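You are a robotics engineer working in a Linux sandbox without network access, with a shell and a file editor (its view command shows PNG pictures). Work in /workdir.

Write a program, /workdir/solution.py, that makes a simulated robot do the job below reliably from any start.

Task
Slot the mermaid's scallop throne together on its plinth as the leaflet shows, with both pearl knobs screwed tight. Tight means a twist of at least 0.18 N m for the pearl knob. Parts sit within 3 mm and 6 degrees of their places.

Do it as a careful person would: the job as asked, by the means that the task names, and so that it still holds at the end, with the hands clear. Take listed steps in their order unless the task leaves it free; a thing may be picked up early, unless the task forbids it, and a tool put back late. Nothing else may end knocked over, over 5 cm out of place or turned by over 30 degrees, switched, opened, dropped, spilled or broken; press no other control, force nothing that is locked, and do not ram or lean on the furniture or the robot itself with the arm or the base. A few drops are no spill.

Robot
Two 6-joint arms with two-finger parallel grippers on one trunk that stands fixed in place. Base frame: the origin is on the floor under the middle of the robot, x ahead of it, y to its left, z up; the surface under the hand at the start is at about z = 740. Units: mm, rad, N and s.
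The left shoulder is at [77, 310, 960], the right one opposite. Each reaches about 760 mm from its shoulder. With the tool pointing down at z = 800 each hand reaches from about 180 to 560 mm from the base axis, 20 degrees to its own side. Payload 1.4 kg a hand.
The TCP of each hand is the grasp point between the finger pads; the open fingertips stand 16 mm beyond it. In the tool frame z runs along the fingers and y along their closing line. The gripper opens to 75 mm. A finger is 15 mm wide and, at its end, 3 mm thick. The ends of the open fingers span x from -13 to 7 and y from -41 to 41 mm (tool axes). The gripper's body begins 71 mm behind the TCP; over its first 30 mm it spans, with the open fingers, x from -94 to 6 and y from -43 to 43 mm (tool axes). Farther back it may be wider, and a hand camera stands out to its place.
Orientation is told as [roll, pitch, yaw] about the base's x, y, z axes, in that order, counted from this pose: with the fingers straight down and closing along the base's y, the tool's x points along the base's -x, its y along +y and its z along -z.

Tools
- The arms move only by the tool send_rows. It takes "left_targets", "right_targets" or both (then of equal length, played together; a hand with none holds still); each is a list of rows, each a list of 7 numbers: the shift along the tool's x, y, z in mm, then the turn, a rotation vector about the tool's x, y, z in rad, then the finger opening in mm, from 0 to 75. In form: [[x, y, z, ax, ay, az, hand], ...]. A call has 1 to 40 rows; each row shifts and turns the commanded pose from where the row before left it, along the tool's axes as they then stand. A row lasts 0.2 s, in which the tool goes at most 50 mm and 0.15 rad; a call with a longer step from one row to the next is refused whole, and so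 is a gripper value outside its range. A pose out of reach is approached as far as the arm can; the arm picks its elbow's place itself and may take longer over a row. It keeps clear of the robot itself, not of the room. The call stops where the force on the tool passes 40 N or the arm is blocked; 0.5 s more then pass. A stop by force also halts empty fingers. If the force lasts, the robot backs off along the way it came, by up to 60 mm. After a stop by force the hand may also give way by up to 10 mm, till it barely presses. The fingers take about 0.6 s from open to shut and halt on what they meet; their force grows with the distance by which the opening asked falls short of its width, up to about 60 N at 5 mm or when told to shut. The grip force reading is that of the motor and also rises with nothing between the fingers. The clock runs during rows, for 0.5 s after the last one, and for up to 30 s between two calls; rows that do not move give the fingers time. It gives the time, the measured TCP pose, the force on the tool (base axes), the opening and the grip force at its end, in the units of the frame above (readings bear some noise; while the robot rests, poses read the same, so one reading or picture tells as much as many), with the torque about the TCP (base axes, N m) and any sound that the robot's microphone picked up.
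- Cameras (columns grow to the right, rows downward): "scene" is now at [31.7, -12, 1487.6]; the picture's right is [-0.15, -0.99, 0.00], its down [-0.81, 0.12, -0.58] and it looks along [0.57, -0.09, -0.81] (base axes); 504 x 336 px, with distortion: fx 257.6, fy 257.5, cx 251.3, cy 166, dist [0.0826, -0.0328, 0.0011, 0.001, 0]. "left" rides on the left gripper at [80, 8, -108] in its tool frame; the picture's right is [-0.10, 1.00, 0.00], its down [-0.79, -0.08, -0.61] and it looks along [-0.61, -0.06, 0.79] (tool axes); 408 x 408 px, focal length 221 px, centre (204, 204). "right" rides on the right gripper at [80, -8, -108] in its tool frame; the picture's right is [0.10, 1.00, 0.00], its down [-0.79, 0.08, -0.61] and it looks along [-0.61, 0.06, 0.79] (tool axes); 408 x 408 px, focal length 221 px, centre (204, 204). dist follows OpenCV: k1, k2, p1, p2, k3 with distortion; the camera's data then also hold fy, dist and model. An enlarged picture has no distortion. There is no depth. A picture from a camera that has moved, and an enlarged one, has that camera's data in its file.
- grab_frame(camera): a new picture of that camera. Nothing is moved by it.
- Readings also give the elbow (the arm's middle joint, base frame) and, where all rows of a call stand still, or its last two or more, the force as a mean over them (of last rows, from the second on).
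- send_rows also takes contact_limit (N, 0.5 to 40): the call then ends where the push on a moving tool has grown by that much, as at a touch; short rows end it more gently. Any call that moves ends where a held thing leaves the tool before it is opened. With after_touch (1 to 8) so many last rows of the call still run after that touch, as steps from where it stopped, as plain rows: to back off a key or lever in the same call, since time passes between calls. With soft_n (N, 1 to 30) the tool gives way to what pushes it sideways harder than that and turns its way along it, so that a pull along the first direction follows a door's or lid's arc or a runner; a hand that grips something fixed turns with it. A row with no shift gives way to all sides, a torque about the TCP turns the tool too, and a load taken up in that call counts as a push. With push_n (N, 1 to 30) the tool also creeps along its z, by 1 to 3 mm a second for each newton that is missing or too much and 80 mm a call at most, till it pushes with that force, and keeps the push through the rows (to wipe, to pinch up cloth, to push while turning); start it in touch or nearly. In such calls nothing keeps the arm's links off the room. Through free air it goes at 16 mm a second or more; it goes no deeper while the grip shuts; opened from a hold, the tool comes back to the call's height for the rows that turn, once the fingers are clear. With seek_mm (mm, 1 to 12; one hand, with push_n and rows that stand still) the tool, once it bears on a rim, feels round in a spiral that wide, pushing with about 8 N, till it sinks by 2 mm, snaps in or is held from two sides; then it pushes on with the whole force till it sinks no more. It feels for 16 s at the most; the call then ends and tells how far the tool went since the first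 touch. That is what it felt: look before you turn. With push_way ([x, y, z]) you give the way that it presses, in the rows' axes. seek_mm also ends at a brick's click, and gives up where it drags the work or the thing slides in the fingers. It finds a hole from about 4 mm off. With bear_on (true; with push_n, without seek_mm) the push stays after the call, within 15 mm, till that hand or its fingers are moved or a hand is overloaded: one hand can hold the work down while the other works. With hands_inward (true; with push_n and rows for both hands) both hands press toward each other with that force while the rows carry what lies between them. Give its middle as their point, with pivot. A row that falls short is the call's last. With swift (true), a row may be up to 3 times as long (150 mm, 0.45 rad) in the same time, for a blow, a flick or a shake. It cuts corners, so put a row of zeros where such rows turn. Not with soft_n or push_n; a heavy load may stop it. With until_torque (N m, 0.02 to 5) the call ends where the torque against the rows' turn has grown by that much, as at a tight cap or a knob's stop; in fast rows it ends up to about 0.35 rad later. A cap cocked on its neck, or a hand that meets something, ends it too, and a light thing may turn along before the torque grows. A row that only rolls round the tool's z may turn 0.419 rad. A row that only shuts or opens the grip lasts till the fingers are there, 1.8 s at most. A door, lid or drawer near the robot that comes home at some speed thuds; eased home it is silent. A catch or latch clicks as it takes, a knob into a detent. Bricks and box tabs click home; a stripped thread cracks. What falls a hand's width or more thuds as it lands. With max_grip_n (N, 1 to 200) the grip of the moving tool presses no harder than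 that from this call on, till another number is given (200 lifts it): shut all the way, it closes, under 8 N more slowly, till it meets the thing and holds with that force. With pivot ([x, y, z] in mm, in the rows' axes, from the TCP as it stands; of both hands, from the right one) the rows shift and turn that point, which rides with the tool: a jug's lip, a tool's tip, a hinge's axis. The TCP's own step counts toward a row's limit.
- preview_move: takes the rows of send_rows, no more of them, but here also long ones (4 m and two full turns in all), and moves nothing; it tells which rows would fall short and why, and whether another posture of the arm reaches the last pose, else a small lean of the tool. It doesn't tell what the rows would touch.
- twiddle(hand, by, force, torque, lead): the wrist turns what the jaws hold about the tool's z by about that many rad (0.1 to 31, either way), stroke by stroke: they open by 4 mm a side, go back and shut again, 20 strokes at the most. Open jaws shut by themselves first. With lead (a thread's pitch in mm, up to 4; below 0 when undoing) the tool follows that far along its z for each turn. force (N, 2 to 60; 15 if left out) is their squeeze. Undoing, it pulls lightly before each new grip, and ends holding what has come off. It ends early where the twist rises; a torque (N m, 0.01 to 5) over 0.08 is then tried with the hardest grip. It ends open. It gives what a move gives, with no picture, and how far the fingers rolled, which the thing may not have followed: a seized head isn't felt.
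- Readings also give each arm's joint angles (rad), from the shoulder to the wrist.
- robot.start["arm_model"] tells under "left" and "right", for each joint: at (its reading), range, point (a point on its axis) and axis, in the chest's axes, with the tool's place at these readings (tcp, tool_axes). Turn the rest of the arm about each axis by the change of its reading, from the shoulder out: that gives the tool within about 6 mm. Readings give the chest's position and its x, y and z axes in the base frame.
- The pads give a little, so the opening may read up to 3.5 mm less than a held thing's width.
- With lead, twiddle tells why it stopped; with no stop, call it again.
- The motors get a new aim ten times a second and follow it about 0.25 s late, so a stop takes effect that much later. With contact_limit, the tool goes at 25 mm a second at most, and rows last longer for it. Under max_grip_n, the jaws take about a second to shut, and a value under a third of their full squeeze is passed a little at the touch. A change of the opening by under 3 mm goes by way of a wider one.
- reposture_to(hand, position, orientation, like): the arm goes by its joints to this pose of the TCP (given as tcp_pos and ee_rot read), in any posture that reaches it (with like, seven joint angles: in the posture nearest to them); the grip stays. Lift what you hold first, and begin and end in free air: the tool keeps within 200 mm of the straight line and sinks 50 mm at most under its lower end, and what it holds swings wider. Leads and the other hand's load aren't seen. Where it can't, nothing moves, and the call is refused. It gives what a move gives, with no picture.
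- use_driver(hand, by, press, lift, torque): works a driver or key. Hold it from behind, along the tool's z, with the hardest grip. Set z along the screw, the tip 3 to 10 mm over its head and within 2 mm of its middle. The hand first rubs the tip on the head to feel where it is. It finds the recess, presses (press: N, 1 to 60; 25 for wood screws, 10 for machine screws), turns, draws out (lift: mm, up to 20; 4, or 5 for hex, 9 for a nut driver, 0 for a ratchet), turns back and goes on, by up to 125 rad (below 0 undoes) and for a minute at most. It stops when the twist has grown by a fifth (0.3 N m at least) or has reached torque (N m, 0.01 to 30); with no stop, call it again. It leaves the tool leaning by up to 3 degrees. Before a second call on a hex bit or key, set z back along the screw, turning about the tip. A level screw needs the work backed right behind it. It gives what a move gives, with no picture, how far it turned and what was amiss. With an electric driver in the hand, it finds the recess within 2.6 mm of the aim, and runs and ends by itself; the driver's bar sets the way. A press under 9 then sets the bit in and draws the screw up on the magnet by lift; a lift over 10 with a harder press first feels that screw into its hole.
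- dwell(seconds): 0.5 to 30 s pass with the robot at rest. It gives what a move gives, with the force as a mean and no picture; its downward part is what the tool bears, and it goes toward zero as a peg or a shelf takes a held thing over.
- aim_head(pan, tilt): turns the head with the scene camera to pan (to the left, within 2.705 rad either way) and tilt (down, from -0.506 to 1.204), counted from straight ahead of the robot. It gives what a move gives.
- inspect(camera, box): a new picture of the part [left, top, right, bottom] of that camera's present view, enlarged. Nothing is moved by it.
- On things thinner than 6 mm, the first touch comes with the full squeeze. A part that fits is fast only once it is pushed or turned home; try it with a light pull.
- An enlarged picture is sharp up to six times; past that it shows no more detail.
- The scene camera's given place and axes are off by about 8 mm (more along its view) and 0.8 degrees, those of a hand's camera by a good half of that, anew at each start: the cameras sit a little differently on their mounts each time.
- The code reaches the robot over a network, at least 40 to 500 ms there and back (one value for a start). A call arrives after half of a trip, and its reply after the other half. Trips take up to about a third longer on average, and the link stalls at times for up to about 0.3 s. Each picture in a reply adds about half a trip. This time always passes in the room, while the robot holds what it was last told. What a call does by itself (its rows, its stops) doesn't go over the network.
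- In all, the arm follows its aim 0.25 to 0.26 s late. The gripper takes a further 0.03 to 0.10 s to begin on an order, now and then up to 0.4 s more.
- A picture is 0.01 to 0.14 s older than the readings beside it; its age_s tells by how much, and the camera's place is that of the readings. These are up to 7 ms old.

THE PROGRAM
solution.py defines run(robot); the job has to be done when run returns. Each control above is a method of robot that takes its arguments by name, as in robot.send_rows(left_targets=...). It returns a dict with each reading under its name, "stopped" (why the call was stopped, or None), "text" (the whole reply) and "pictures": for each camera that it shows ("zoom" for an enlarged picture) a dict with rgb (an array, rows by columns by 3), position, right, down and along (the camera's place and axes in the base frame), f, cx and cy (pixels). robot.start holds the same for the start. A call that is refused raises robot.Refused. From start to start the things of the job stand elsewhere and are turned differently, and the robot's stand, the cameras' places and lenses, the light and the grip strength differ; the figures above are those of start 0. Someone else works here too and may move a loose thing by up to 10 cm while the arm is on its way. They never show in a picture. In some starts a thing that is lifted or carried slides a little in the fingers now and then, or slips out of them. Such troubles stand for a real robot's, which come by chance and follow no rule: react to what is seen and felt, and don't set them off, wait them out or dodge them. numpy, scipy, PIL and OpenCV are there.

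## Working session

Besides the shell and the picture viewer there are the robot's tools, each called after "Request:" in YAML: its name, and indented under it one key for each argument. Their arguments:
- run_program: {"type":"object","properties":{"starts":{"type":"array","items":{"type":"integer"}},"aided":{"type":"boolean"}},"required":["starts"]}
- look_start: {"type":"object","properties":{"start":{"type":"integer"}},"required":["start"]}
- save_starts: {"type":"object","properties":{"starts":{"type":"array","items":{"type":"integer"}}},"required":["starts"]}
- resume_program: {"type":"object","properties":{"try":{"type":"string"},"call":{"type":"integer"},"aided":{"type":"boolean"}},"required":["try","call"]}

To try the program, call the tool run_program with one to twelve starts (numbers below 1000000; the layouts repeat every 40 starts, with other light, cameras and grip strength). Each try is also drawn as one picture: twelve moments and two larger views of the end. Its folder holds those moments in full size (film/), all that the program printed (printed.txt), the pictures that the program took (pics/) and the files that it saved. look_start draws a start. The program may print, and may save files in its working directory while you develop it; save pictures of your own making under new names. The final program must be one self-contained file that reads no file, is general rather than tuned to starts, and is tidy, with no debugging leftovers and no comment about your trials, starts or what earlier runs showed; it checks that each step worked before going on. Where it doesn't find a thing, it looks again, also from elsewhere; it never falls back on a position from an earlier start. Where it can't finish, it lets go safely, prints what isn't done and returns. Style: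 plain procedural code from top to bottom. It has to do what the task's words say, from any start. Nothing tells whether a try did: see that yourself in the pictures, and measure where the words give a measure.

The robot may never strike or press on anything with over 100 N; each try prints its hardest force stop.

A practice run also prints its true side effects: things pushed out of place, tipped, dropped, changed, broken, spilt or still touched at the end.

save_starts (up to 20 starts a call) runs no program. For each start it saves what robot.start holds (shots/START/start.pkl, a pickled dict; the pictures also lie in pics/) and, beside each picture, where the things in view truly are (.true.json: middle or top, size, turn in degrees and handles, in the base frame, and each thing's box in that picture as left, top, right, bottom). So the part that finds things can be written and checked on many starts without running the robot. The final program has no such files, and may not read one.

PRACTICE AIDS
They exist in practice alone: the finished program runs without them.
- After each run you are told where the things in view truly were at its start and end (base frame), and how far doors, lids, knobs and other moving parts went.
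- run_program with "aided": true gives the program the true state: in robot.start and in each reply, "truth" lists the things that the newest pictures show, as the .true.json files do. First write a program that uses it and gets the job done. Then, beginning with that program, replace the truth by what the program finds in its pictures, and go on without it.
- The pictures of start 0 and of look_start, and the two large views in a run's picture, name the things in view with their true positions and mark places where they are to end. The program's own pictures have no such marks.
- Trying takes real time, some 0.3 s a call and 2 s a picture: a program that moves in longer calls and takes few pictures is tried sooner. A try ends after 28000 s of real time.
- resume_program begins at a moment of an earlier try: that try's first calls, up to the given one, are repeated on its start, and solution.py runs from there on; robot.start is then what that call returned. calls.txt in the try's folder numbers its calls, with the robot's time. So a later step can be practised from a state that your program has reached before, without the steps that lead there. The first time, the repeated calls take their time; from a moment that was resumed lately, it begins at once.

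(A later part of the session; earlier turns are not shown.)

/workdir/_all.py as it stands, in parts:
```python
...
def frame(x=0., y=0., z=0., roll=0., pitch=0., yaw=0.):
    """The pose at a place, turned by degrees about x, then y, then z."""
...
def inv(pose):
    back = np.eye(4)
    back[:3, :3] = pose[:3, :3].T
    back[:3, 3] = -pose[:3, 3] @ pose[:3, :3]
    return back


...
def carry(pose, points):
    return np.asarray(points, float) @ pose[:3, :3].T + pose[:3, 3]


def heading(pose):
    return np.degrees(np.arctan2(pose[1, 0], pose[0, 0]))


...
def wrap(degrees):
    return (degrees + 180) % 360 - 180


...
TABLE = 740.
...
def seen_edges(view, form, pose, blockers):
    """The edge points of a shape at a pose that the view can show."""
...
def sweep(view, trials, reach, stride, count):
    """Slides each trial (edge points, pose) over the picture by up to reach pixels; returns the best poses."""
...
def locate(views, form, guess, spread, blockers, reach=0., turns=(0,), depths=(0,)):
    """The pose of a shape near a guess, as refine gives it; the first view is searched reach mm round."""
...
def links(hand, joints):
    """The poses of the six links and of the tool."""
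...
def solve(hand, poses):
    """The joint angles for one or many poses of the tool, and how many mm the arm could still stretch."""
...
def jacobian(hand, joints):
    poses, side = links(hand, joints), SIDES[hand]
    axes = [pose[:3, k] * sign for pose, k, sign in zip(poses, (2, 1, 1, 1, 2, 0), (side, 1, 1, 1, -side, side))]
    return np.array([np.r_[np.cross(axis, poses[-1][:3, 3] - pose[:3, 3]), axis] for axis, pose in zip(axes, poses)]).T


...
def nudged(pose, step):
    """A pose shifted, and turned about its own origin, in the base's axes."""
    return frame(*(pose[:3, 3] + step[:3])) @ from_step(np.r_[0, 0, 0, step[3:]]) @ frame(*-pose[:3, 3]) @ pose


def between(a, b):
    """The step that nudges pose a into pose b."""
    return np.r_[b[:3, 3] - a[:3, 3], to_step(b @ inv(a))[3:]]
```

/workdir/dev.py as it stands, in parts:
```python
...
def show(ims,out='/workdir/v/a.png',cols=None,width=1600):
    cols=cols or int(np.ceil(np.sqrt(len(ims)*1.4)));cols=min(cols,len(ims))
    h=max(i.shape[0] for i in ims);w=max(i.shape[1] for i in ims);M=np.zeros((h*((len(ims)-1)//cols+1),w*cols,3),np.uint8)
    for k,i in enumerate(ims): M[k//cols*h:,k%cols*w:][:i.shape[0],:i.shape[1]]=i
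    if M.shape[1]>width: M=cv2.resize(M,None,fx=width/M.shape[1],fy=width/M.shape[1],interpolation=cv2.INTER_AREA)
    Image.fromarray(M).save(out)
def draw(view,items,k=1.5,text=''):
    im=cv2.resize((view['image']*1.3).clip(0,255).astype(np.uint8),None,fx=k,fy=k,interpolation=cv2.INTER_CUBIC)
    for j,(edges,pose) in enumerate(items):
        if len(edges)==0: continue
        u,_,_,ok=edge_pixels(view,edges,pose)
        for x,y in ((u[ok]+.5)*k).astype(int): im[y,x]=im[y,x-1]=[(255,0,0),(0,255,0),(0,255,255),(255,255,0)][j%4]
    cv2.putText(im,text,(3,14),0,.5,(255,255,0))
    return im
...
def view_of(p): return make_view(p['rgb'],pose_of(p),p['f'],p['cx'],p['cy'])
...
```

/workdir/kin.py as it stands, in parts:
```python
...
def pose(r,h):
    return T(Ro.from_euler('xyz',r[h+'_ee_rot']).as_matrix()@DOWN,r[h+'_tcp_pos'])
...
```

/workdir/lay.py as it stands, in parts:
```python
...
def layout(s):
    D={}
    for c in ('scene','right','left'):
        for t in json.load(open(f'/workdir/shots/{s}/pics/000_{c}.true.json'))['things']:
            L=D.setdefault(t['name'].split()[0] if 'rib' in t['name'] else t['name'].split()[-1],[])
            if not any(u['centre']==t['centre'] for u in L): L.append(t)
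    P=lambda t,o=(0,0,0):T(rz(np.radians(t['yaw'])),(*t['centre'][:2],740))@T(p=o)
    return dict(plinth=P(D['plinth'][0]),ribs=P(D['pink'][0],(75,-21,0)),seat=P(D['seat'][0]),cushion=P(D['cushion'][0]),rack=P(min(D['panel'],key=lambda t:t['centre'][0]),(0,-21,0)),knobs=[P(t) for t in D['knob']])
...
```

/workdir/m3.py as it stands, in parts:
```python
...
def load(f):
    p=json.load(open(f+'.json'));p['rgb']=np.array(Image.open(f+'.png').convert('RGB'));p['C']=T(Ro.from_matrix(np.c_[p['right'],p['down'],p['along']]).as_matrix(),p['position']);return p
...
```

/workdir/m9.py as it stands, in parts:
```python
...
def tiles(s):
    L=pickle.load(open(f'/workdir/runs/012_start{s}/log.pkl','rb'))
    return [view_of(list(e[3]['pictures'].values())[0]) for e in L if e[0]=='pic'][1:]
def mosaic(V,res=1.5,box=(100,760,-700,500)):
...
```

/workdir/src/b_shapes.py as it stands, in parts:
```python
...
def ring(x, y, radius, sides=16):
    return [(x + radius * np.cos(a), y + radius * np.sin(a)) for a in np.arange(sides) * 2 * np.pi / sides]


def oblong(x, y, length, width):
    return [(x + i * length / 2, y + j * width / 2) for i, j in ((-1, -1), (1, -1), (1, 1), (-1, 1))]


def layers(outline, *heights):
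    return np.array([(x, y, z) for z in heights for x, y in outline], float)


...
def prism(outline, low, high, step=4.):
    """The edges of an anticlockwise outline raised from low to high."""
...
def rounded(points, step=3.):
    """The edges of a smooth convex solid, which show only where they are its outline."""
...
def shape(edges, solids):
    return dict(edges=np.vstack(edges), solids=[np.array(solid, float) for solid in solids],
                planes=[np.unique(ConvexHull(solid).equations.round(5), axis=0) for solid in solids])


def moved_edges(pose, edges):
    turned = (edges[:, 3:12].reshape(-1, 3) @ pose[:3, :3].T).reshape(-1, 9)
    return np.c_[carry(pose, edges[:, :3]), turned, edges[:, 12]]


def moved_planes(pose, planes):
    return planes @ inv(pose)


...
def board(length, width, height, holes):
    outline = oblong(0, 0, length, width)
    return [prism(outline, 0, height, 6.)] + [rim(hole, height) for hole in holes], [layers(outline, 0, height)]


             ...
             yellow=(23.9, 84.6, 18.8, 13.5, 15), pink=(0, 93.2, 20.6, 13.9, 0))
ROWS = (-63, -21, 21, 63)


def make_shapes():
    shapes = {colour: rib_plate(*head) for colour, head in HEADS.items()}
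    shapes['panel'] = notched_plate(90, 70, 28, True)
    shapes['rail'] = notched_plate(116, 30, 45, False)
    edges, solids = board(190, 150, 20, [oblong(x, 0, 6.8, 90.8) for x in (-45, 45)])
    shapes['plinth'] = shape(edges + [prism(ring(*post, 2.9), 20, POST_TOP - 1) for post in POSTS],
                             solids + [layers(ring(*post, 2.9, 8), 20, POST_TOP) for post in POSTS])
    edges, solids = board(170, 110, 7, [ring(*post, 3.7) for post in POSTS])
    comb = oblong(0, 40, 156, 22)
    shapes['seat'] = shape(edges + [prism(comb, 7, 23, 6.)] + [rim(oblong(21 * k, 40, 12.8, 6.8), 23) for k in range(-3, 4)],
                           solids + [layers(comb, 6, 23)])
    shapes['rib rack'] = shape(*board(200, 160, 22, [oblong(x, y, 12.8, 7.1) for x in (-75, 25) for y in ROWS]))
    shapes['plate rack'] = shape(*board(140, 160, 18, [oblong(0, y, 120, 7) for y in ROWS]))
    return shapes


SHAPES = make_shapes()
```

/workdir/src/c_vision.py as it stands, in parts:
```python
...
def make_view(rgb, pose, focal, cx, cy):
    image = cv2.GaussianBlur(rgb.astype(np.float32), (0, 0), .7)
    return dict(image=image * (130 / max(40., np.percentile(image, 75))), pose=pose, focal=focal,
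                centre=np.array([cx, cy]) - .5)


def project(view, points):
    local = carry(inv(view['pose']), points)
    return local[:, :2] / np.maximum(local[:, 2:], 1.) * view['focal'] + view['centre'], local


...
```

View /workdir/v/b.png

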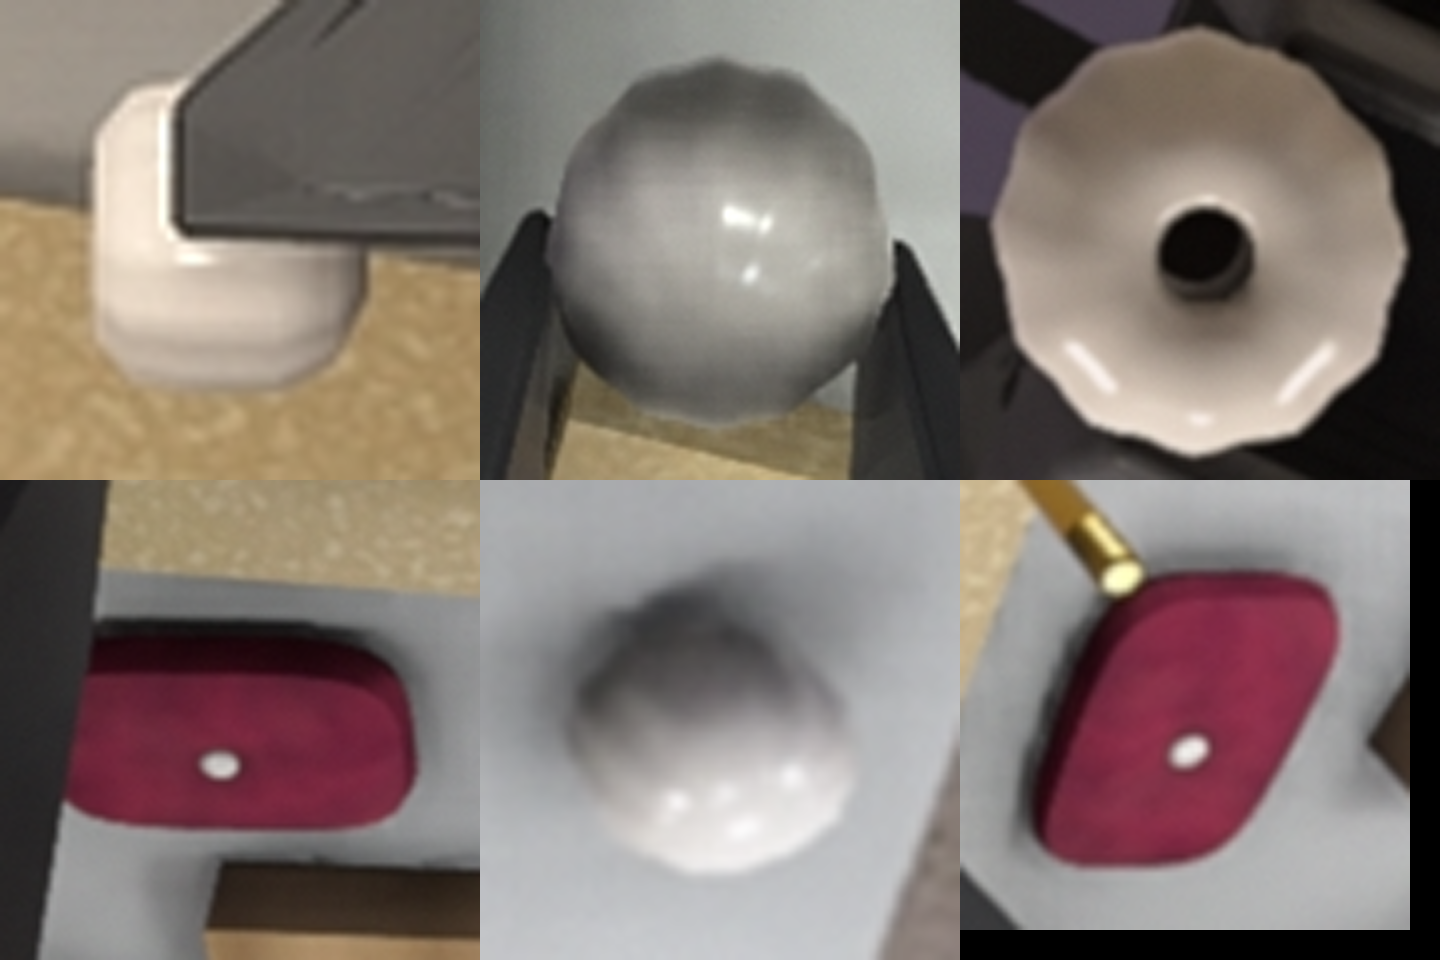

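```bash
cd /workdir; python3 - <<'EOF'
s=open('src/b_shapes.py').read()
s=s.replace("""    shapes['plate rack'] = shape(*board(140, 160, 18, [oblong(0, y, 120, 7) for y in ROWS]))
""","""    shapes['plate rack'] = shape(*board(140, 160, 16, [oblong(0, y, 122, 7.2) for y in ROWS]))
    barrel = np.vstack([layers(ring(0, 0, radius, 20), z) for radius, z in KNOB_PROFILE])
    shapes['knob'] = shape([rounded(barrel)], [barrel[::2]])
    outline = [np.sign(point) * np.abs(point) ** .5 * (42, 27) for point in ring(0, 0, 1, 32)]
    shapes['cushion'] = shape([prism(outline, 0, 16)], [layers(outline[::2], 0, 17)])
""").replace("ROWS = (-63, -21, 21, 63)\n","ROWS = (-63, -21, 21, 63)\nKNOB_PROFILE = ((9.3, 0), (13.2, 4), (13.2, 17), (11.3, 21), (5.5, 24))\n")
open('src/b_shapes.py','w').write(s)
EOF
cat > src/e_world.py <<'EOF'

# ---------------------------------------------------------------- what is known of the room
# Each thing has a kind of shape and a pose on its holder: another thing, a hand, or None for the room.

THINGS = {}
ARMS = {}
ROBOT = {}


class Trouble(Exception):
    """A step did not work."""


def read_pose(hand):
    reply = ROBOT['reply']
    return frame(*reply[hand + '_tcp_pos'], *np.degrees(reply[hand + '_ee_rot'])) @ DOWN


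def error_likeness(hand, a, b):
    """How the errors of the tool's pose in two postures go together."""
    (joints_a, jacobian_a), (joints_b, jacobian_b) = a, b
    near = np.exp(-((joints_a - joints_b) ** 2).sum() / 2)
    return (jacobian_a @ jacobian_b.T * (.03 ** 2 + .012 ** 2 * near)
            + np.diag([8, 8, 4, .005, .005, .01]) ** 2 * (.5 + .5 * near))


def arm_error(hand, pose):
    """The step from a pose as read to the true pose, learned from the hand camera's sightings."""
    sightings = ARMS[hand]['sightings']
    if not sightings:
        return np.zeros(6)
    joints = solve(hand, pose)[0]
    here = joints, jacobian(hand, joints)
    learned = np.hstack([error_likeness(hand, here, posture) for posture, _ in sightings]) @ ARMS[hand]['weights']
    return learned + ARMS[hand]['rest'] * np.exp(-((joints - sightings[-1][0][0]) ** 2).sum() / .5)


def learn_error(hand, true_pose):
    arm, read = ARMS[hand], read_pose(hand)
    joints = solve(hand, read)[0]
    arm['sightings'] = [old for old in arm['sightings'] if abs(old[0][0] - joints).max() > .08][-24:]
    arm['sightings'].append(((joints, jacobian(hand, joints)), between(read, true_pose)))
    postures, errors = zip(*arm['sightings'])
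    noise = np.array([1.5, 1.5, 1, .005, .005, .006]) ** 2
    likeness = np.block([[error_likeness(hand, a, b) for b in postures] for a in postures])
    arm['weights'] = np.linalg.solve(likeness + np.diag(np.tile(noise, len(errors))), np.concatenate(errors))
    arm['rest'] = noise * arm['weights'][-6:]


def tool_pose(hand):
    read = read_pose(hand)
    return nudged(read, arm_error(hand, read))


def as_read(hand, pose):
    """What the readings will say with the tool truly at this pose."""
    read = pose
    for _ in range(3):
        read = nudged(pose, -arm_error(hand, read))
    return read


def place(name):
    if name is None or name in SIDES:
        return tool_pose(name) if name else np.eye(4)
    return place(THINGS[name]['on']) @ THINGS[name]['pose']


def put(name, pose, on):
    THINGS[name].update(on=on, pose=inv(place(on)) @ pose)


def family(name):
    """A thing and all that rests on it."""
    return [name] + [member for other, thing in THINGS.items() if thing['on'] == name for member in family(other)]


def form_of(name):
    return SHAPES[THINGS[name]['kind']]


def joined(parts):
    """One shape from pairs of shape and pose."""
    return dict(edges=np.vstack([moved_edges(pose, form['edges']) for form, pose in parts]),
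                planes=[moved_planes(pose, planes) for form, pose in parts for planes in form['planes']],
                solids=[carry(pose, solid) for form, pose in parts for solid in form['solids']])


def whole(name):
    return joined([(form_of(member), inv(place(name)) @ place(member)) for member in family(name)])


def block(x0, x1, y0, y1, z0, z1):
    return layers(oblong((x0 + x1) / 2, (y0 + y1) / 2, x1 - x0, y1 - y0), z0, z1)


def wire(solids, step=8.):
    """A shape from solids alone, with points along their sides."""
    return shape([rounded(solid, step) for solid in solids], solids)


FINGER = wire([np.vstack([block(-7, 7, -.5, 3.5, 16, 16), block(-31, 7, -.5, 8.5, -12, -12)]),
               np.vstack([block(-31, 7, 0, 8.5, -12, -12), block(-72, 7, 1, 24, -49, -49), block(-95, 7, 2, 25, -66, -66)])])
PALM = wire([block(-95, 7, -47, 47, -105, -65), block(-85, -3, -40, 40, -210, -105), block(-10, 102, -26, 26, -135, -92)], 12.)
FOREARM_SHAPE = wire([block(-40, 330, -45, 45, -40, 105)], 30.)
UPPER_ARM_SHAPE = wire([block(-45, 45, -45, 45, 0, 310)], 30.)


def gripper(opening):
    mirror = np.diag([1., -1, 1, 1])
    return joined([(PALM, np.eye(4)), (FINGER, frame(y=opening / 2)), (FINGER, mirror @ frame(y=opening / 2))])


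def blockers(skip=(), hands=tuple(SIDES)):
    """The planes of all known solids but those of the things to skip."""
    parts = [(form_of(name), place(name)) for name in THINGS if name not in skip]
    for hand in hands:
        poses = links(hand, solve(hand, read_pose(hand))[0])
        parts += [(gripper(ROBOT['reply'][hand + '_gripper_width']), tool_pose(hand)),
                  (UPPER_ARM_SHAPE, poses[1]), (FOREARM_SHAPE, poses[2])]
    return [moved_planes(pose, planes) for form, pose in parts for planes in form['planes']]

EOF
cat > m11.py <<'EOF'
from m9 import *
import time,lay
def stock():
    THINGS.clear()
    for n in('plinth','seat','rib rack','plate rack','cushion'):THINGS[n]=dict(kind=n,on=None,pose=frame())
    for n,y in zip(('rail 1','rail 2','panel 1','panel 2'),ROWS):THINGS[n]=dict(kind=n[:-2],on='plate rack',pose=frame(0,y,8))
    for n,x,y in(('purple 1',-75,-63),('orange 1',-75,-21),('pink 1',-75,21),('orange 2',-75,63),('yellow 1',25,-63),('purple 2',25,21),('yellow 2',25,63)):
        THINGS[n]=dict(kind=n[:-2],on='rib rack',pose=frame(x,y,22.3,pitch=0 if 'pink' in n else 2))
FLAT=(30,30,1e-3,1e-3,1e-3,10)
if __name__=='__main__':
  stock();ims=[]
  for s in range(10):
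    V=tiles(s);v=mosaic(V);L=lay.layout(s);L['rib rack']=L['ribs'];L['plate rack']=L['rack'];items=[]
    for n in('plinth','seat','rib rack','plate rack','cushion','knob'):
        t=time.time();form=whole(n) if n!='knob' else SHAPES[n];base=SHAPES[n]
        trials=[]
        for y in(-400,-80,240):
            for a in range(0,360 if n=='seat' else 1 if n=='knob' else 180,5):
                X=frame(430,y,740,yaw=a);E=seen_edges(v,base,X,[]);trials.append((E[(E[:,2]>1)&(E[:,2]<25)],X))
        C=sweep(v,trials,190,3,8);R=[]
        for X in C:
            for fl in(0,180) if n not in('seat','knob','cushion') else (0,):
                r=locate([v],form,X@frame(yaw=fl),FLAT,[[]]);R.append((r[1][0],r[0]))
        R.sort(key=lambda r:-r[0]);X=R[0][1];tr=L.get(n,L['knobs'][0])
        o=[r[0] for r in R if gap(r[1],X)[0]>12 or gap(r[1],X)[1]>12]
        print(s,n,'%.2f'%R[0][0],np.array(o[:3]),(X-tr)[:2,3],round(wrap(heading(X)-heading(tr)),1),'%.1fs'%(time.time()-t))
        items.append((seen_edges(v,form,X,[]),X))
    ims.append(draw(v,items,1))
  show(ims[:4],cols=2)
EOF
python3 m11.py
```

```text
0 plinth 0.90 [0.7 0.7 0.7] [-5.37 12.81] 0.0 2.2s
0 seat 0.95 [0.69 0.68 0.44] [-4.52 12.63] -0.2 2.3s
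0 rib rack 0.32 [0.26 0.25 0.24] [-16.4   13.69] -1.6 2.3s
0 plate rack 0.85 [0.6  0.51 0.51] [-5.12 12.3 ] 0.1 2.4s
0 cushion 0.62 [0.59 0.57 0.48] [-6.93 12.69] 177.3 1.1s
0 knob 0.71 [0.56 0.42 0.42] [-102.92 -172.09] -107.6 0.4s
1 plinth 0.85 [0.64 0.64 0.63] [  7.37 -10.06] -0.1 2.2s
1 seat 0.75 [0.3  0.3  0.25] [  8.57 -10.69] 0.2 2.4s
1 rib rack 0.32 [0.29 0.27 0.24] [-5.56 -8.9 ] 0.1 2.3s
1 plate rack 0.74 [0.5  0.49 0.49] [ 11.26 -12.48] 0.8 2.5s
1 cushion 0.64 [0.59 0.54 0.47] [ 5.08 -9.25] 177.9 1.1s
1 knob 0.52 [0.49 0.47 0.46] [  64.89 -223.15] -26.7 0.3s
2 plinth 0.56 [0.45 0.45 0.41] [ 10.3  -21.29] -0.1 1.7s
2 seat 0.62 [0.59 0.56 0.3 ] [ 13.46 -25.44] -0.7 2.3s
2 rib rack 0.29 [0.26 0.25 0.25] [ -4.01 -27.46] 0.4 2.4s
2 plate rack 0.49 [0.4  0.39 0.35] [  9.39 -27.75] -1.2 2.2s
2 cushion 0.72 [0.68 0.52 0.52] [ 14.48 -19.76] 177.9 1.1s
2 knob 0.63 [0.59 0.58 0.56] [ -2.03 -19.51] -97.1 0.4s
3 plinth 0.69 [0.54 0.53 0.45] [-2.04 -4.59] -0.4 2.2s
3 seat 0.77 [0.63 0.36 0.35] [-4.65 -2.68] 0.1 2.7s
3 rib rack 0.59 [0.27 0.23 0.23] [ -2.35 -10.58] -0.8 2.9s
3 plate rack 0.73 [0.51 0.51 0.49] [-5.5  -2.02] 0.3 2.3s
3 cushion 0.73 [0.72 0.71 0.5 ] [-8.28 -7.94] 179.5 0.9s
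3 knob 0.57 [0.57 0.55 0.53] [241.61 535.2 ] -138.3 0.3s
4 plinth 0.83 [0.65 0.65 0.65] [-8.85  6.24] 0.4 2.2s
4 seat 0.85 [0.32 0.3  0.29] [-9.29  5.28] 0.2 2.7s
4 rib rack 0.31 [0.31 0.23 0.23] [-20.85   4.85] -1.7 2.7s
4 plate rack 0.83 [0.53 0.53 0.53] [-8.93  4.82] -0.3 2.7s
4 cushion 0.69 [0.61 0.57] [-8.4   8.17] 177.3 1.3s
4 knob 0.62 [0.53 0.52 0.39] [-10.89   5.62] -39.7 0.4s
5 plinth 0.65 [0.49 0.49 0.49] [7.19 6.58] 0.7 2.3s
5 seat 0.66 [0.62 0.57 0.28] [9.82 3.51] 0.4 2.3s
5 rib rack 0.27 [0.21 0.2  0.19] [-1.57  2.31] -6.2 2.7s
5 plate rack 0.63 [0.44 0.39 0.36] [10.75  1.27] 0.0 2.3s
5 cushion 0.68 [0.63 0.59 0.52] [8.19 8.64] 177.7 1.1s
5 knob 0.58 [0.52 0.47 0.46] [-71.   -16.57] -151.7 0.5s
6 plinth 0.87 [0.68 0.67 0.67] [  4.08 -17.19] -0.2 2.6s
6 seat 0.82 [0.64 0.29 0.24] [  3.12 -17.49] -0.7 2.6s
6 rib rack 0.63 [0.25 0.25 0.25] [  5.  -20.4] -0.6 2.7s
6 plate rack 0.78 [0.48 0.47 0.46] [  2.79 -17.89] -0.9 2.3s
6 cushion 0.71 [0.65 0.59 0.42] [  0.8  -19.84] 178.9 1.0s
6 knob 0.74 [0.7  0.61 0.53] [ -36.78 -142.73] -168.0 0.3s
7 plinth 0.74 [0.58 0.58 0.39] [-0.1  -1.71] 0.4 2.1s
7 seat 0.84 [0.66 0.35 0.27] [ 0.13 -2.78] 0.1 2.0s
7 rib rack 0.33 [0.25 0.25 0.24] [-11.43  -3.83] -2.1 2.3s
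7 plate rack 0.80 [0.49 0.48 0.34] [-1.09 -3.5 ] -0.2 1.9s
7 cushion 0.73 [0.68 0.53 0.46] [1.73 0.08] 177.5 0.8s
7 knob 0.64 [0.57 0.55 0.49] [ 28.76 124.46] -161.2 0.3s
8 plinth 0.78 [0.64 0.63 0.63] [-10.83 -13.3 ] 0.0 2.3s
8 seat 0.77 [0.38 0.31 0.27] [ -8.34 -15.42] 0.2 2.8s
8 rib rack 0.67 [0.31 0.3  0.27] [-14.83 -12.74] 0.7 2.9s
8 plate rack 0.67 [0.45 0.44 0.44] [ -6.72 -18.85] 0.3 2.4s
8 cushion 0.63 [0.63 0.63 0.46] [-17.02 -13.25] -178.4 1.1s
8 knob 0.78 [0.59 0.55 0.48] [ -60.16 -223.58] 143.6 0.4s
9 plinth 0.88 [0.72 0.72 0.72] [ 9.29 10.12] -0.3 1.8s
9 seat 0.88 [0.66 0.64 0.64] [ 7.92 10.95] 0.0 2.5s
9 rib rack 0.32 [0.26 0.25 0.25] [-1.15  3.78] -2.5 2.3s
9 plate rack 0.82 [0.51 0.41 0.41] [ 6.01 11.37] -0.1 2.5s
9 cushion 0.62 [0.51 0.48] [11.43  9.9 ] 179.0 1.3s
9 knob 0.59 [0.54 0.53 0.49] [ 8.42 11.91] 153.7 0.4s
```

```bash
cd /workdir; python3 - <<'EOF'
s=open('src/c_vision.py').read()
s=s.replace("""    return dict(image=image * (130 / max(40., np.percentile(image, 75))), pose=pose, focal=focal,
                centre=np.array([cx, cy]) - .5)""","""    gain = 130 / max(40., float(np.percentile(image, 75)))
    return dict(image=image * gain, gain=gain, pose=pose, focal=focal, centre=np.array([cx, cy]) - .5)""")
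open('src/c_vision.py','w').write(s)
EOF
cat > src/f_survey.py <<'EOF'

# ---------------------------------------------------------------- finding the things with the head camera

MAP_FAR, MAP_LEFT, MAP_SCALE, MAP_SIZE = 780., 520., 1.5, (820, 440)
ON_TABLE = (30, 30, .001, .001, .001, 10)
NEAR_TABLE = (30, 30, 8, .8, .8, 10)
FREE = (30, 30, 30, 5, 5, 8)


def camera_pose(picture):
    pose = frame(*picture['position'])
    pose[:3, :3] = Rotation.from_matrix(np.c_[picture['right'], picture['down'], picture['along']]).as_matrix()
    return pose


def enlarged(camera, pose, lens, points, least):
    """A view by a camera at this pose of the part of its picture that holds the points."""
    size = np.array(lens['rgb'].shape[1::-1])
    pixels = project(dict(pose=pose, focal=lens['f'], centre=np.array([lens['cx'], lens['cy']])), points)[0].clip(0, size)
    half = size / 2 * np.clip((np.ptp(pixels, axis=0) / size).max(), least, .95)
    middle = ((pixels.min(0) + pixels.max(0)) / 2).clip(half, size - half)
    box = [int(round(value)) for value in (*(middle - half), *(middle + half))]
    picture = ROBOT['controls'].inspect(camera=camera, box=box)['pictures']['zoom']
    return make_view(picture['rgb'], pose, picture['f'], picture['cx'], picture['cy'])


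def head_view(points):
    return enlarged('scene', ROBOT['head'], ROBOT['lens'], points, 1 / 6)


def surround(name, margin):
    """The corners of a box round a thing and all that rests on it."""
    points = np.vstack(whole(name)['solids'])
    return carry(place(name), block(*np.c_[points.min(0) - margin, points.max(0) + margin].ravel()))


def table_map():
    """A view of the table from straight above the head, pieced together from enlarged pictures."""
    eye = ROBOT['head'][:3, 3]
    pose, focal = frame(*eye, roll=180, yaw=-90), (eye[2] - TABLE) / MAP_SCALE
    centre = np.array([MAP_LEFT - eye[1], MAP_FAR - eye[0]]) / MAP_SCALE
    image = np.zeros((*MAP_SIZE[::-1], 3), np.float32)
    for y in (-440, 280, -80):
        view = head_view(layers(oblong(430, y, 540, 420), TABLE))
        into, out_of = ([[f, 0, c[0]], [0, f, c[1]], [0, 0, 1]] for f, c in ((focal, centre), (view['focal'], view['centre'])))
        warp = into @ pose[:3, :3].T @ view['pose'][:3, :3] @ np.linalg.inv(out_of)
        cv2.warpPerspective(view['image'] / view['gain'], warp, MAP_SIZE, image, cv2.INTER_LINEAR, cv2.BORDER_TRANSPARENT)
    return dict(image=image * (130 / float(np.percentile(image, 75))), pose=pose, focal=focal, centre=centre)


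def map_point(chart, pixel, height):
    """The point at this height over the table that a pixel of the map shows."""
    ray = chart['pose'][:3, :3] @ np.r_[(np.array(pixel) - chart['centre']) / chart['focal'], 1]
    return chart['pose'][:3, 3] + ray * (TABLE + height - chart['pose'][2, 3]) / ray[2]


def covered(chart, names, margin=0):
    """The map's pixels that these things hide."""
    mask = np.zeros(chart['image'].shape[:2], np.uint8)
    for name in names:
        for solid in form_of(name)['solids']:
            cv2.fillConvexPoly(mask, cv2.convexHull(project(chart, carry(place(name), solid))[0].round().astype(np.int32)), 1)
    return cv2.dilate(mask, np.ones((2 * margin + 1,) * 2)) > 0


def bare_table(chart):
    """The map's pixels that show bare table: the smooth stretch of one tint next to the boards."""
    image = cv2.GaussianBlur(chart['image'], (0, 0), 1) + 5
    boards = covered(chart, [member for name in BOARDS for member in family(name)], 2)
    beside = (cv2.dilate(boards.astype(np.uint8), np.ones((41, 41))) > 0) & ~boards
    tint, light = image / image.mean(2, keepdims=True), np.log(image.mean(2))
    slope = np.hypot(cv2.Sobel(light, -1, 1, 0), cv2.Sobel(light, -1, 0, 1)) / 8
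    plain = (abs(tint - np.median(tint[beside], 0)).max(2) < .06) & (slope < .025) & ~boards
    plain = cv2.morphologyEx((plain & (light > np.median(light[beside]) - .6)).astype(np.uint8), cv2.MORPH_OPEN, np.ones((5, 5)))
    count, labels = cv2.connectedComponents(plain, connectivity=4)
    return np.isin(labels, 1 + np.nonzero(np.bincount(labels[beside], minlength=count)[1:] > 300)[0])


def board_on_map(chart, name):
    """The best match of a board's outline and holes anywhere on the map."""
    base, form = form_of(name), whole(name)
    turns = (0,) if name == 'seat' else (0, 180)
    trials = []
    for y in (-420, -80, 260):
        for yaw in range(0, 360 // len(turns), 5):
            pose = frame(430, y, TABLE, yaw=yaw)
            edges = seen_edges(chart, base, pose, [])
            trials.append((edges[edges[:, 2] < 25], pose))
    fits = [locate([chart], form, frame(*pose[:2, 3], TABLE, yaw=heading(pose) + turn), NEAR_TABLE, [[]])
            for pose in sweep(chart, trials, 180, 3, 8) for turn in turns]
    fits = sorted(fits, key=lambda fit: -fit[1][0])[:4]
    fits = [locate([chart], form, frame(*pose[:2, 3], TABLE, yaw=heading(pose)), NEAR_TABLE, [[]], 18, (-4, -2, 0, 2, 4))
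            for pose, _, _ in fits]
    return max(fits, key=lambda fit: fit[1][0])


def cushion_on_map(chart):
    """The largest patch of deep red, if it's about the cushion's size."""
    red, green, blue = np.moveaxis(cv2.GaussianBlur(chart['image'], (0, 0), 1) + 3, 2, 0)
    mask = (red > 2.1 * green) & (blue > .85 * green) & (blue < .75 * red) & ~covered(chart, family('rib rack')[1:])
    patches = cv2.findContours(cv2.morphologyEx(mask.astype(np.uint8), cv2.MORPH_OPEN, np.ones((5, 5))),
                               cv2.RETR_EXTERNAL, cv2.CHAIN_APPROX_NONE)[0]
    patch = max(patches, key=cv2.contourArea, default=None)
    if patch is None or not 2800 < cv2.contourArea(patch) * MAP_SCALE ** 2 < 7000:
        return None
    moments = cv2.moments(patch)
    middle = map_point(chart, (moments['m10'] / moments['m00'], moments['m01'] / moments['m00']), 9)
    yaw = -90 - np.degrees(np.arctan2(2 * moments['mu11'], moments['mu20'] - moments['mu02'])) / 2
    return frame(*middle[:2], TABLE, yaw=yaw)


def knobs_on_map(chart):
    """Round white patches of a knob's size with bare table round them, the clearest first."""
    light = np.log(chart['image'].min(2) + 5)
    bare = bare_table(chart)
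    boards = covered(chart, [member for name in BOARDS for member in family(name)])
    glow = cv2.GaussianBlur(light, (0, 0), 4) - cv2.GaussianBlur(light, (0, 0), 9)
    rows, columns = np.nonzero((glow == cv2.dilate(glow, np.ones((15, 15)))) & (glow > .015) & ~boards)
    found = []
    for row, column in zip(rows, columns):
        inner, outer = ((np.array(ring(row, column, radius, 24)).astype(int).clip(0, np.array(bare.shape) - 1)).T for radius in (4, 22))
        if bare[tuple(outer)].mean() < .25 or light[tuple(inner)].max() < np.median(light[tuple(outer)][bare[tuple(outer)]]):
            continue
        guess = frame(*map_point(chart, (column, row), 16)[:2], TABLE)
        pose, share, _ = locate([chart], SHAPES['knob'], guess, (5, 5, .001, .001, .001, .001), [[]], 6)
        found.append((share[0] * bare[tuple(outer)].mean() ** .5 * min(glow[row, column], .1), pose))
    return sorted(found, key=lambda knob: -knob[0])


BOARDS = ('plinth', 'seat', 'plate rack', 'rib rack')
EOF
cat > m11.py <<'EOF'
from dev import *
import time,lay,sys
def stock():
    THINGS.clear()
    for n in('plinth','seat','rib rack','plate rack','cushion'):THINGS[n]=dict(kind=n,on=None,pose=frame())
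    for n,y in zip(('rail 1','rail 2','panel 1','panel 2'),ROWS):THINGS[n]=dict(kind=n[:-2],on='plate rack',pose=frame(0,y,8))
    for n,x,y in(('purple 1',-75,-63),('orange 1',-75,-21),('pink 1',-75,21),('orange 2',-75,63),('yellow 1',25,-63),('purple 2',25,21),('yellow 2',25,63)):
        THINGS[n]=dict(kind=n[:-2],on='rib rack',pose=frame(x,y,22.3,pitch=0 if 'pink' in n else 2))
import dev
def chart_of(s):
    L=pickle.load(open(f'/workdir/runs/012_start{s}/log.pkl','rb'));P=[list(e[3]['pictures'].values())[0] for e in L if e[0]=='pic']
    ROBOT['head']=camera_pose(P[0]);Q=[P[1],P[3],P[2]];dev.head_view=lambda pts:view_of(Q.pop(0))
    print('raw',[np.percentile(p['rgb'],(50,75,99)) for p in P[1:]])
    return table_map()
if __name__=='__main__':
  stock();ims=[]
  for s in range(10):
    v=chart_of(s);L=lay.layout(s);L['rib rack']=L['ribs'];L['plate rack']=L['rack'];items=[];t=time.time()
    for n in BOARDS:
        X,sh,_=board_on_map(v,n);tr=L[n];THINGS[n]['pose']=X
        print(s,n,sh,(X-tr)[:3,3],round(wrap(heading(X)-heading(tr)),1),end=' | ')
        items.append((seen_edges(v,whole(n),X,[]),X))
    X=cushion_on_map(v);print('\n cushion',(X-L['cushion'])[:2,3],heading(X)-heading(L['cushion']))
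    K=knobs_on_map(v);print(' knobs',[(round(float(k[0]),3),round(min(np.linalg.norm((k[1]-t)[:2,3]) for t in L['knobs']))) for k in K[:5]],time.time()-t)
    items+=[(seen_edges(v,SHAPES['knob'],k[1],[]),k[1]) for k in K[:2]]
    im=draw(v,items,1);im[bare_table(v),1]=200;ims.append(im)
  show([ims[i] for i in(0,2,3,5,7,8)],cols=2)
EOF
python3 m11.py
```

```text
raw [array([ 84., 132., 183.]), array([109., 145., 179.]), array([113., 149., 171.])]
0 plinth [0.93] [-5.55 13.08  0.18] 0.1 | 0 seat [0.95] [-4.51 12.75 -0.07] -0.1 | 0 plate rack [0.85] [-4.58 11.75 -1.15] 0.1 | 0 rib rack [0.89] [-7.52 12.31  3.13] 0.3 | 
 cushion [-4.97 12.6 ] 1.7580091216377687
 knobs [(0.066, 9), (0.042, 14), (0.038, 404), (0.034, 402), (0.032, 394)] 32.20108246803284
raw [array([111., 166., 228.]), array([141., 176., 215.]), array([147., 177., 204.])]
1 plinth [0.92] [ 5.86 -9.9   3.21] -0.1 | 1 seat [0.85] [ 6.07 -9.42  5.34] 0.2 | 1 plate rack [0.84] [ 8.25 -9.97  5.99] 0.7 | 1 rib rack [0.89] [ 4.18 -9.49  0.02] 0.3 | 
 cushion [ 6.41 -9.24] 2.3379520462418952
 knobs [(0.05, 12), (0.045, 11), (0.039, 399), (0.037, 425), (0.031, 394)] 33.2864294052124
raw [array([ 76., 128., 188.]), array([ 98., 142., 186.]), array([ 82., 144., 178.])]
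2 plinth [0.92] [  3.8  -19.41  12.6 ] -0.4 | 2 seat [0.89] [  1.24 -18.55  16.78] -0.4 | 2 plate rack [0.85] [  0.35 -18.53  17.43] -1.0 | 2 rib rack [0.87] [  5.59 -19.73  10.1 ] -0.5 | 
 cushion [ 14.67 -20.51] 0.2179372126184944
 knobs [(0.051, 20), (0.049, 18), (0.037, 296), (0.037, 335), (0.035, 386)] 27.065935850143433
raw [array([ 88., 134., 186.]), array([122., 151., 182.]), array([129., 152., 175.])]
3 plinth [0.93] [ 1.13 -5.56 -9.94] -0.5 | 3 seat [0.89] [-1.29 -5.19 -8.21] -0.1 | 3 plate rack [0.89] [-2.49 -6.04 -7.99] -0.1 | 3 rib rack [0.89] [  3.38  -6.8  -11.25] -0.7 | 
 cushion [-4.94 -7.63] 0.3291702523533644
 knobs [(0.06, 3), (0.047, 13), (0.036, 371), (0.035, 290), (0.03, 251)] 30.942142248153687
raw [array([ 85., 143., 198.]), array([127., 161., 200.]), array([129., 166., 195.])]
4 plinth [0.91] [-12.6    7.68   6.24] 0.7 | 4 seat [0.88] [-12.96   7.62   6.  ] 0.2 | 4 plate rack [0.87] [-11.03   7.16   3.63] -0.0 | 4 rib rack [0.88] [-15.21   7.46  11.38] 0.3 | 
 cushion [-7.42  8.11] 1.7914715145821836
 knobs [(0.052, 14), (0.04, 13), (0.035, 370), (0.033, 449), (0.032, 400)] 29.27590537071228
raw [array([107., 174., 250.]), array([147., 195., 254.]), array([150., 204., 244.])]
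5 plinth [0.94] [ 1.75  7.83 10.36] 0.6 | 5 seat [0.87] [ 3.42  7.07 10.77] 0.6 | 5 plate rack [0.86] [6.02 6.33 9.61] 0.2 | 5 rib rack [0.87] [-2.16  7.38 11.04] 0.6 | 
 cushion [8.89 8.75] 2.5331943783406814
 knobs [(0.052, 9), (0.049, 10), (0.041, 396), (0.036, 331), (0.034, 393)] 29.588769912719727
raw [array([ 74., 112., 152.]), array([100., 124., 152.]), array([102., 130., 148.])]
6 plinth [0.94] [  5.18 -17.93  -2.37] -0.4 | 6 seat [0.87] [  1.96 -17.06   2.43] -0.9 | 6 plate rack [0.85] [  0.66 -16.03   4.36] -1.2 | 6 rib rack [0.9] [  9.47 -19.19  -7.27] -0.8 | 
 cushion [  4.15 -19.54] 0.55062026427197
 knobs [(0.066, 20), (0.051, 19), (0.037, 309), (0.034, 309), (0.032, 223)] 29.214357137680054
raw [array([ 79., 124., 174.]), array([103., 132., 166.]), array([105., 132., 155.])]
7 plinth [0.94] [-4.45 -0.42  8.21] 0.4 | 7 seat [0.89] [-3.78 -0.5   6.64] 0.1 | 7 plate rack [0.86] [-3.61 -0.6   5.22] -0.1 | 7 rib rack [0.89] [-5.22 -0.41 11.24] 0.1 | 
 cushion [2.08 0.34] 1.2543993117026133
 knobs [(0.051, 1), (0.047, 1), (0.04, 320), (0.039, 406), (0.036, 462)] 29.62213134765625
raw [array([ 90., 129., 170.]), array([120., 148., 179.]), array([108., 148., 178.])]
8 plinth [0.92] [-12.43 -13.23   2.3 ] -0.4 | 8 seat [0.9] [-12.8  -12.14   8.36] -0.0 | 8 plate rack [0.88] [-12.48 -12.61  11.21] -0.1 | 8 rib rack [0.91] [-12.03 -13.15  -4.74] 0.3 | 
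 cushion [-13.56 -13.28] 0.009681173474760385
 knobs [(0.075, 18), (0.047, 17), (0.042, 410), (0.039, 402), (0.036, 329)] 40.91465091705322
raw [array([ 95., 142., 212.]), array([125., 165., 208.]), array([136., 169., 202.])]
9 plinth [0.94] [ 9.11 10.52  0.34] -0.1 | 9 seat [0.89] [ 8.72 10.7  -1.54] 0.1 | 9 plate rack [0.85] [ 8.31  9.8  -3.28] 0.2 | 9 rib rack [0.9] [10.04  9.77  4.08] -0.1 | 
 cushion [11.71 10.75] 2.530028536710489
 knobs [(0.054, 15), (0.051, 10), (0.039, 645), (0.035, 435), (0.034, 443)] 43.420340061187744
```

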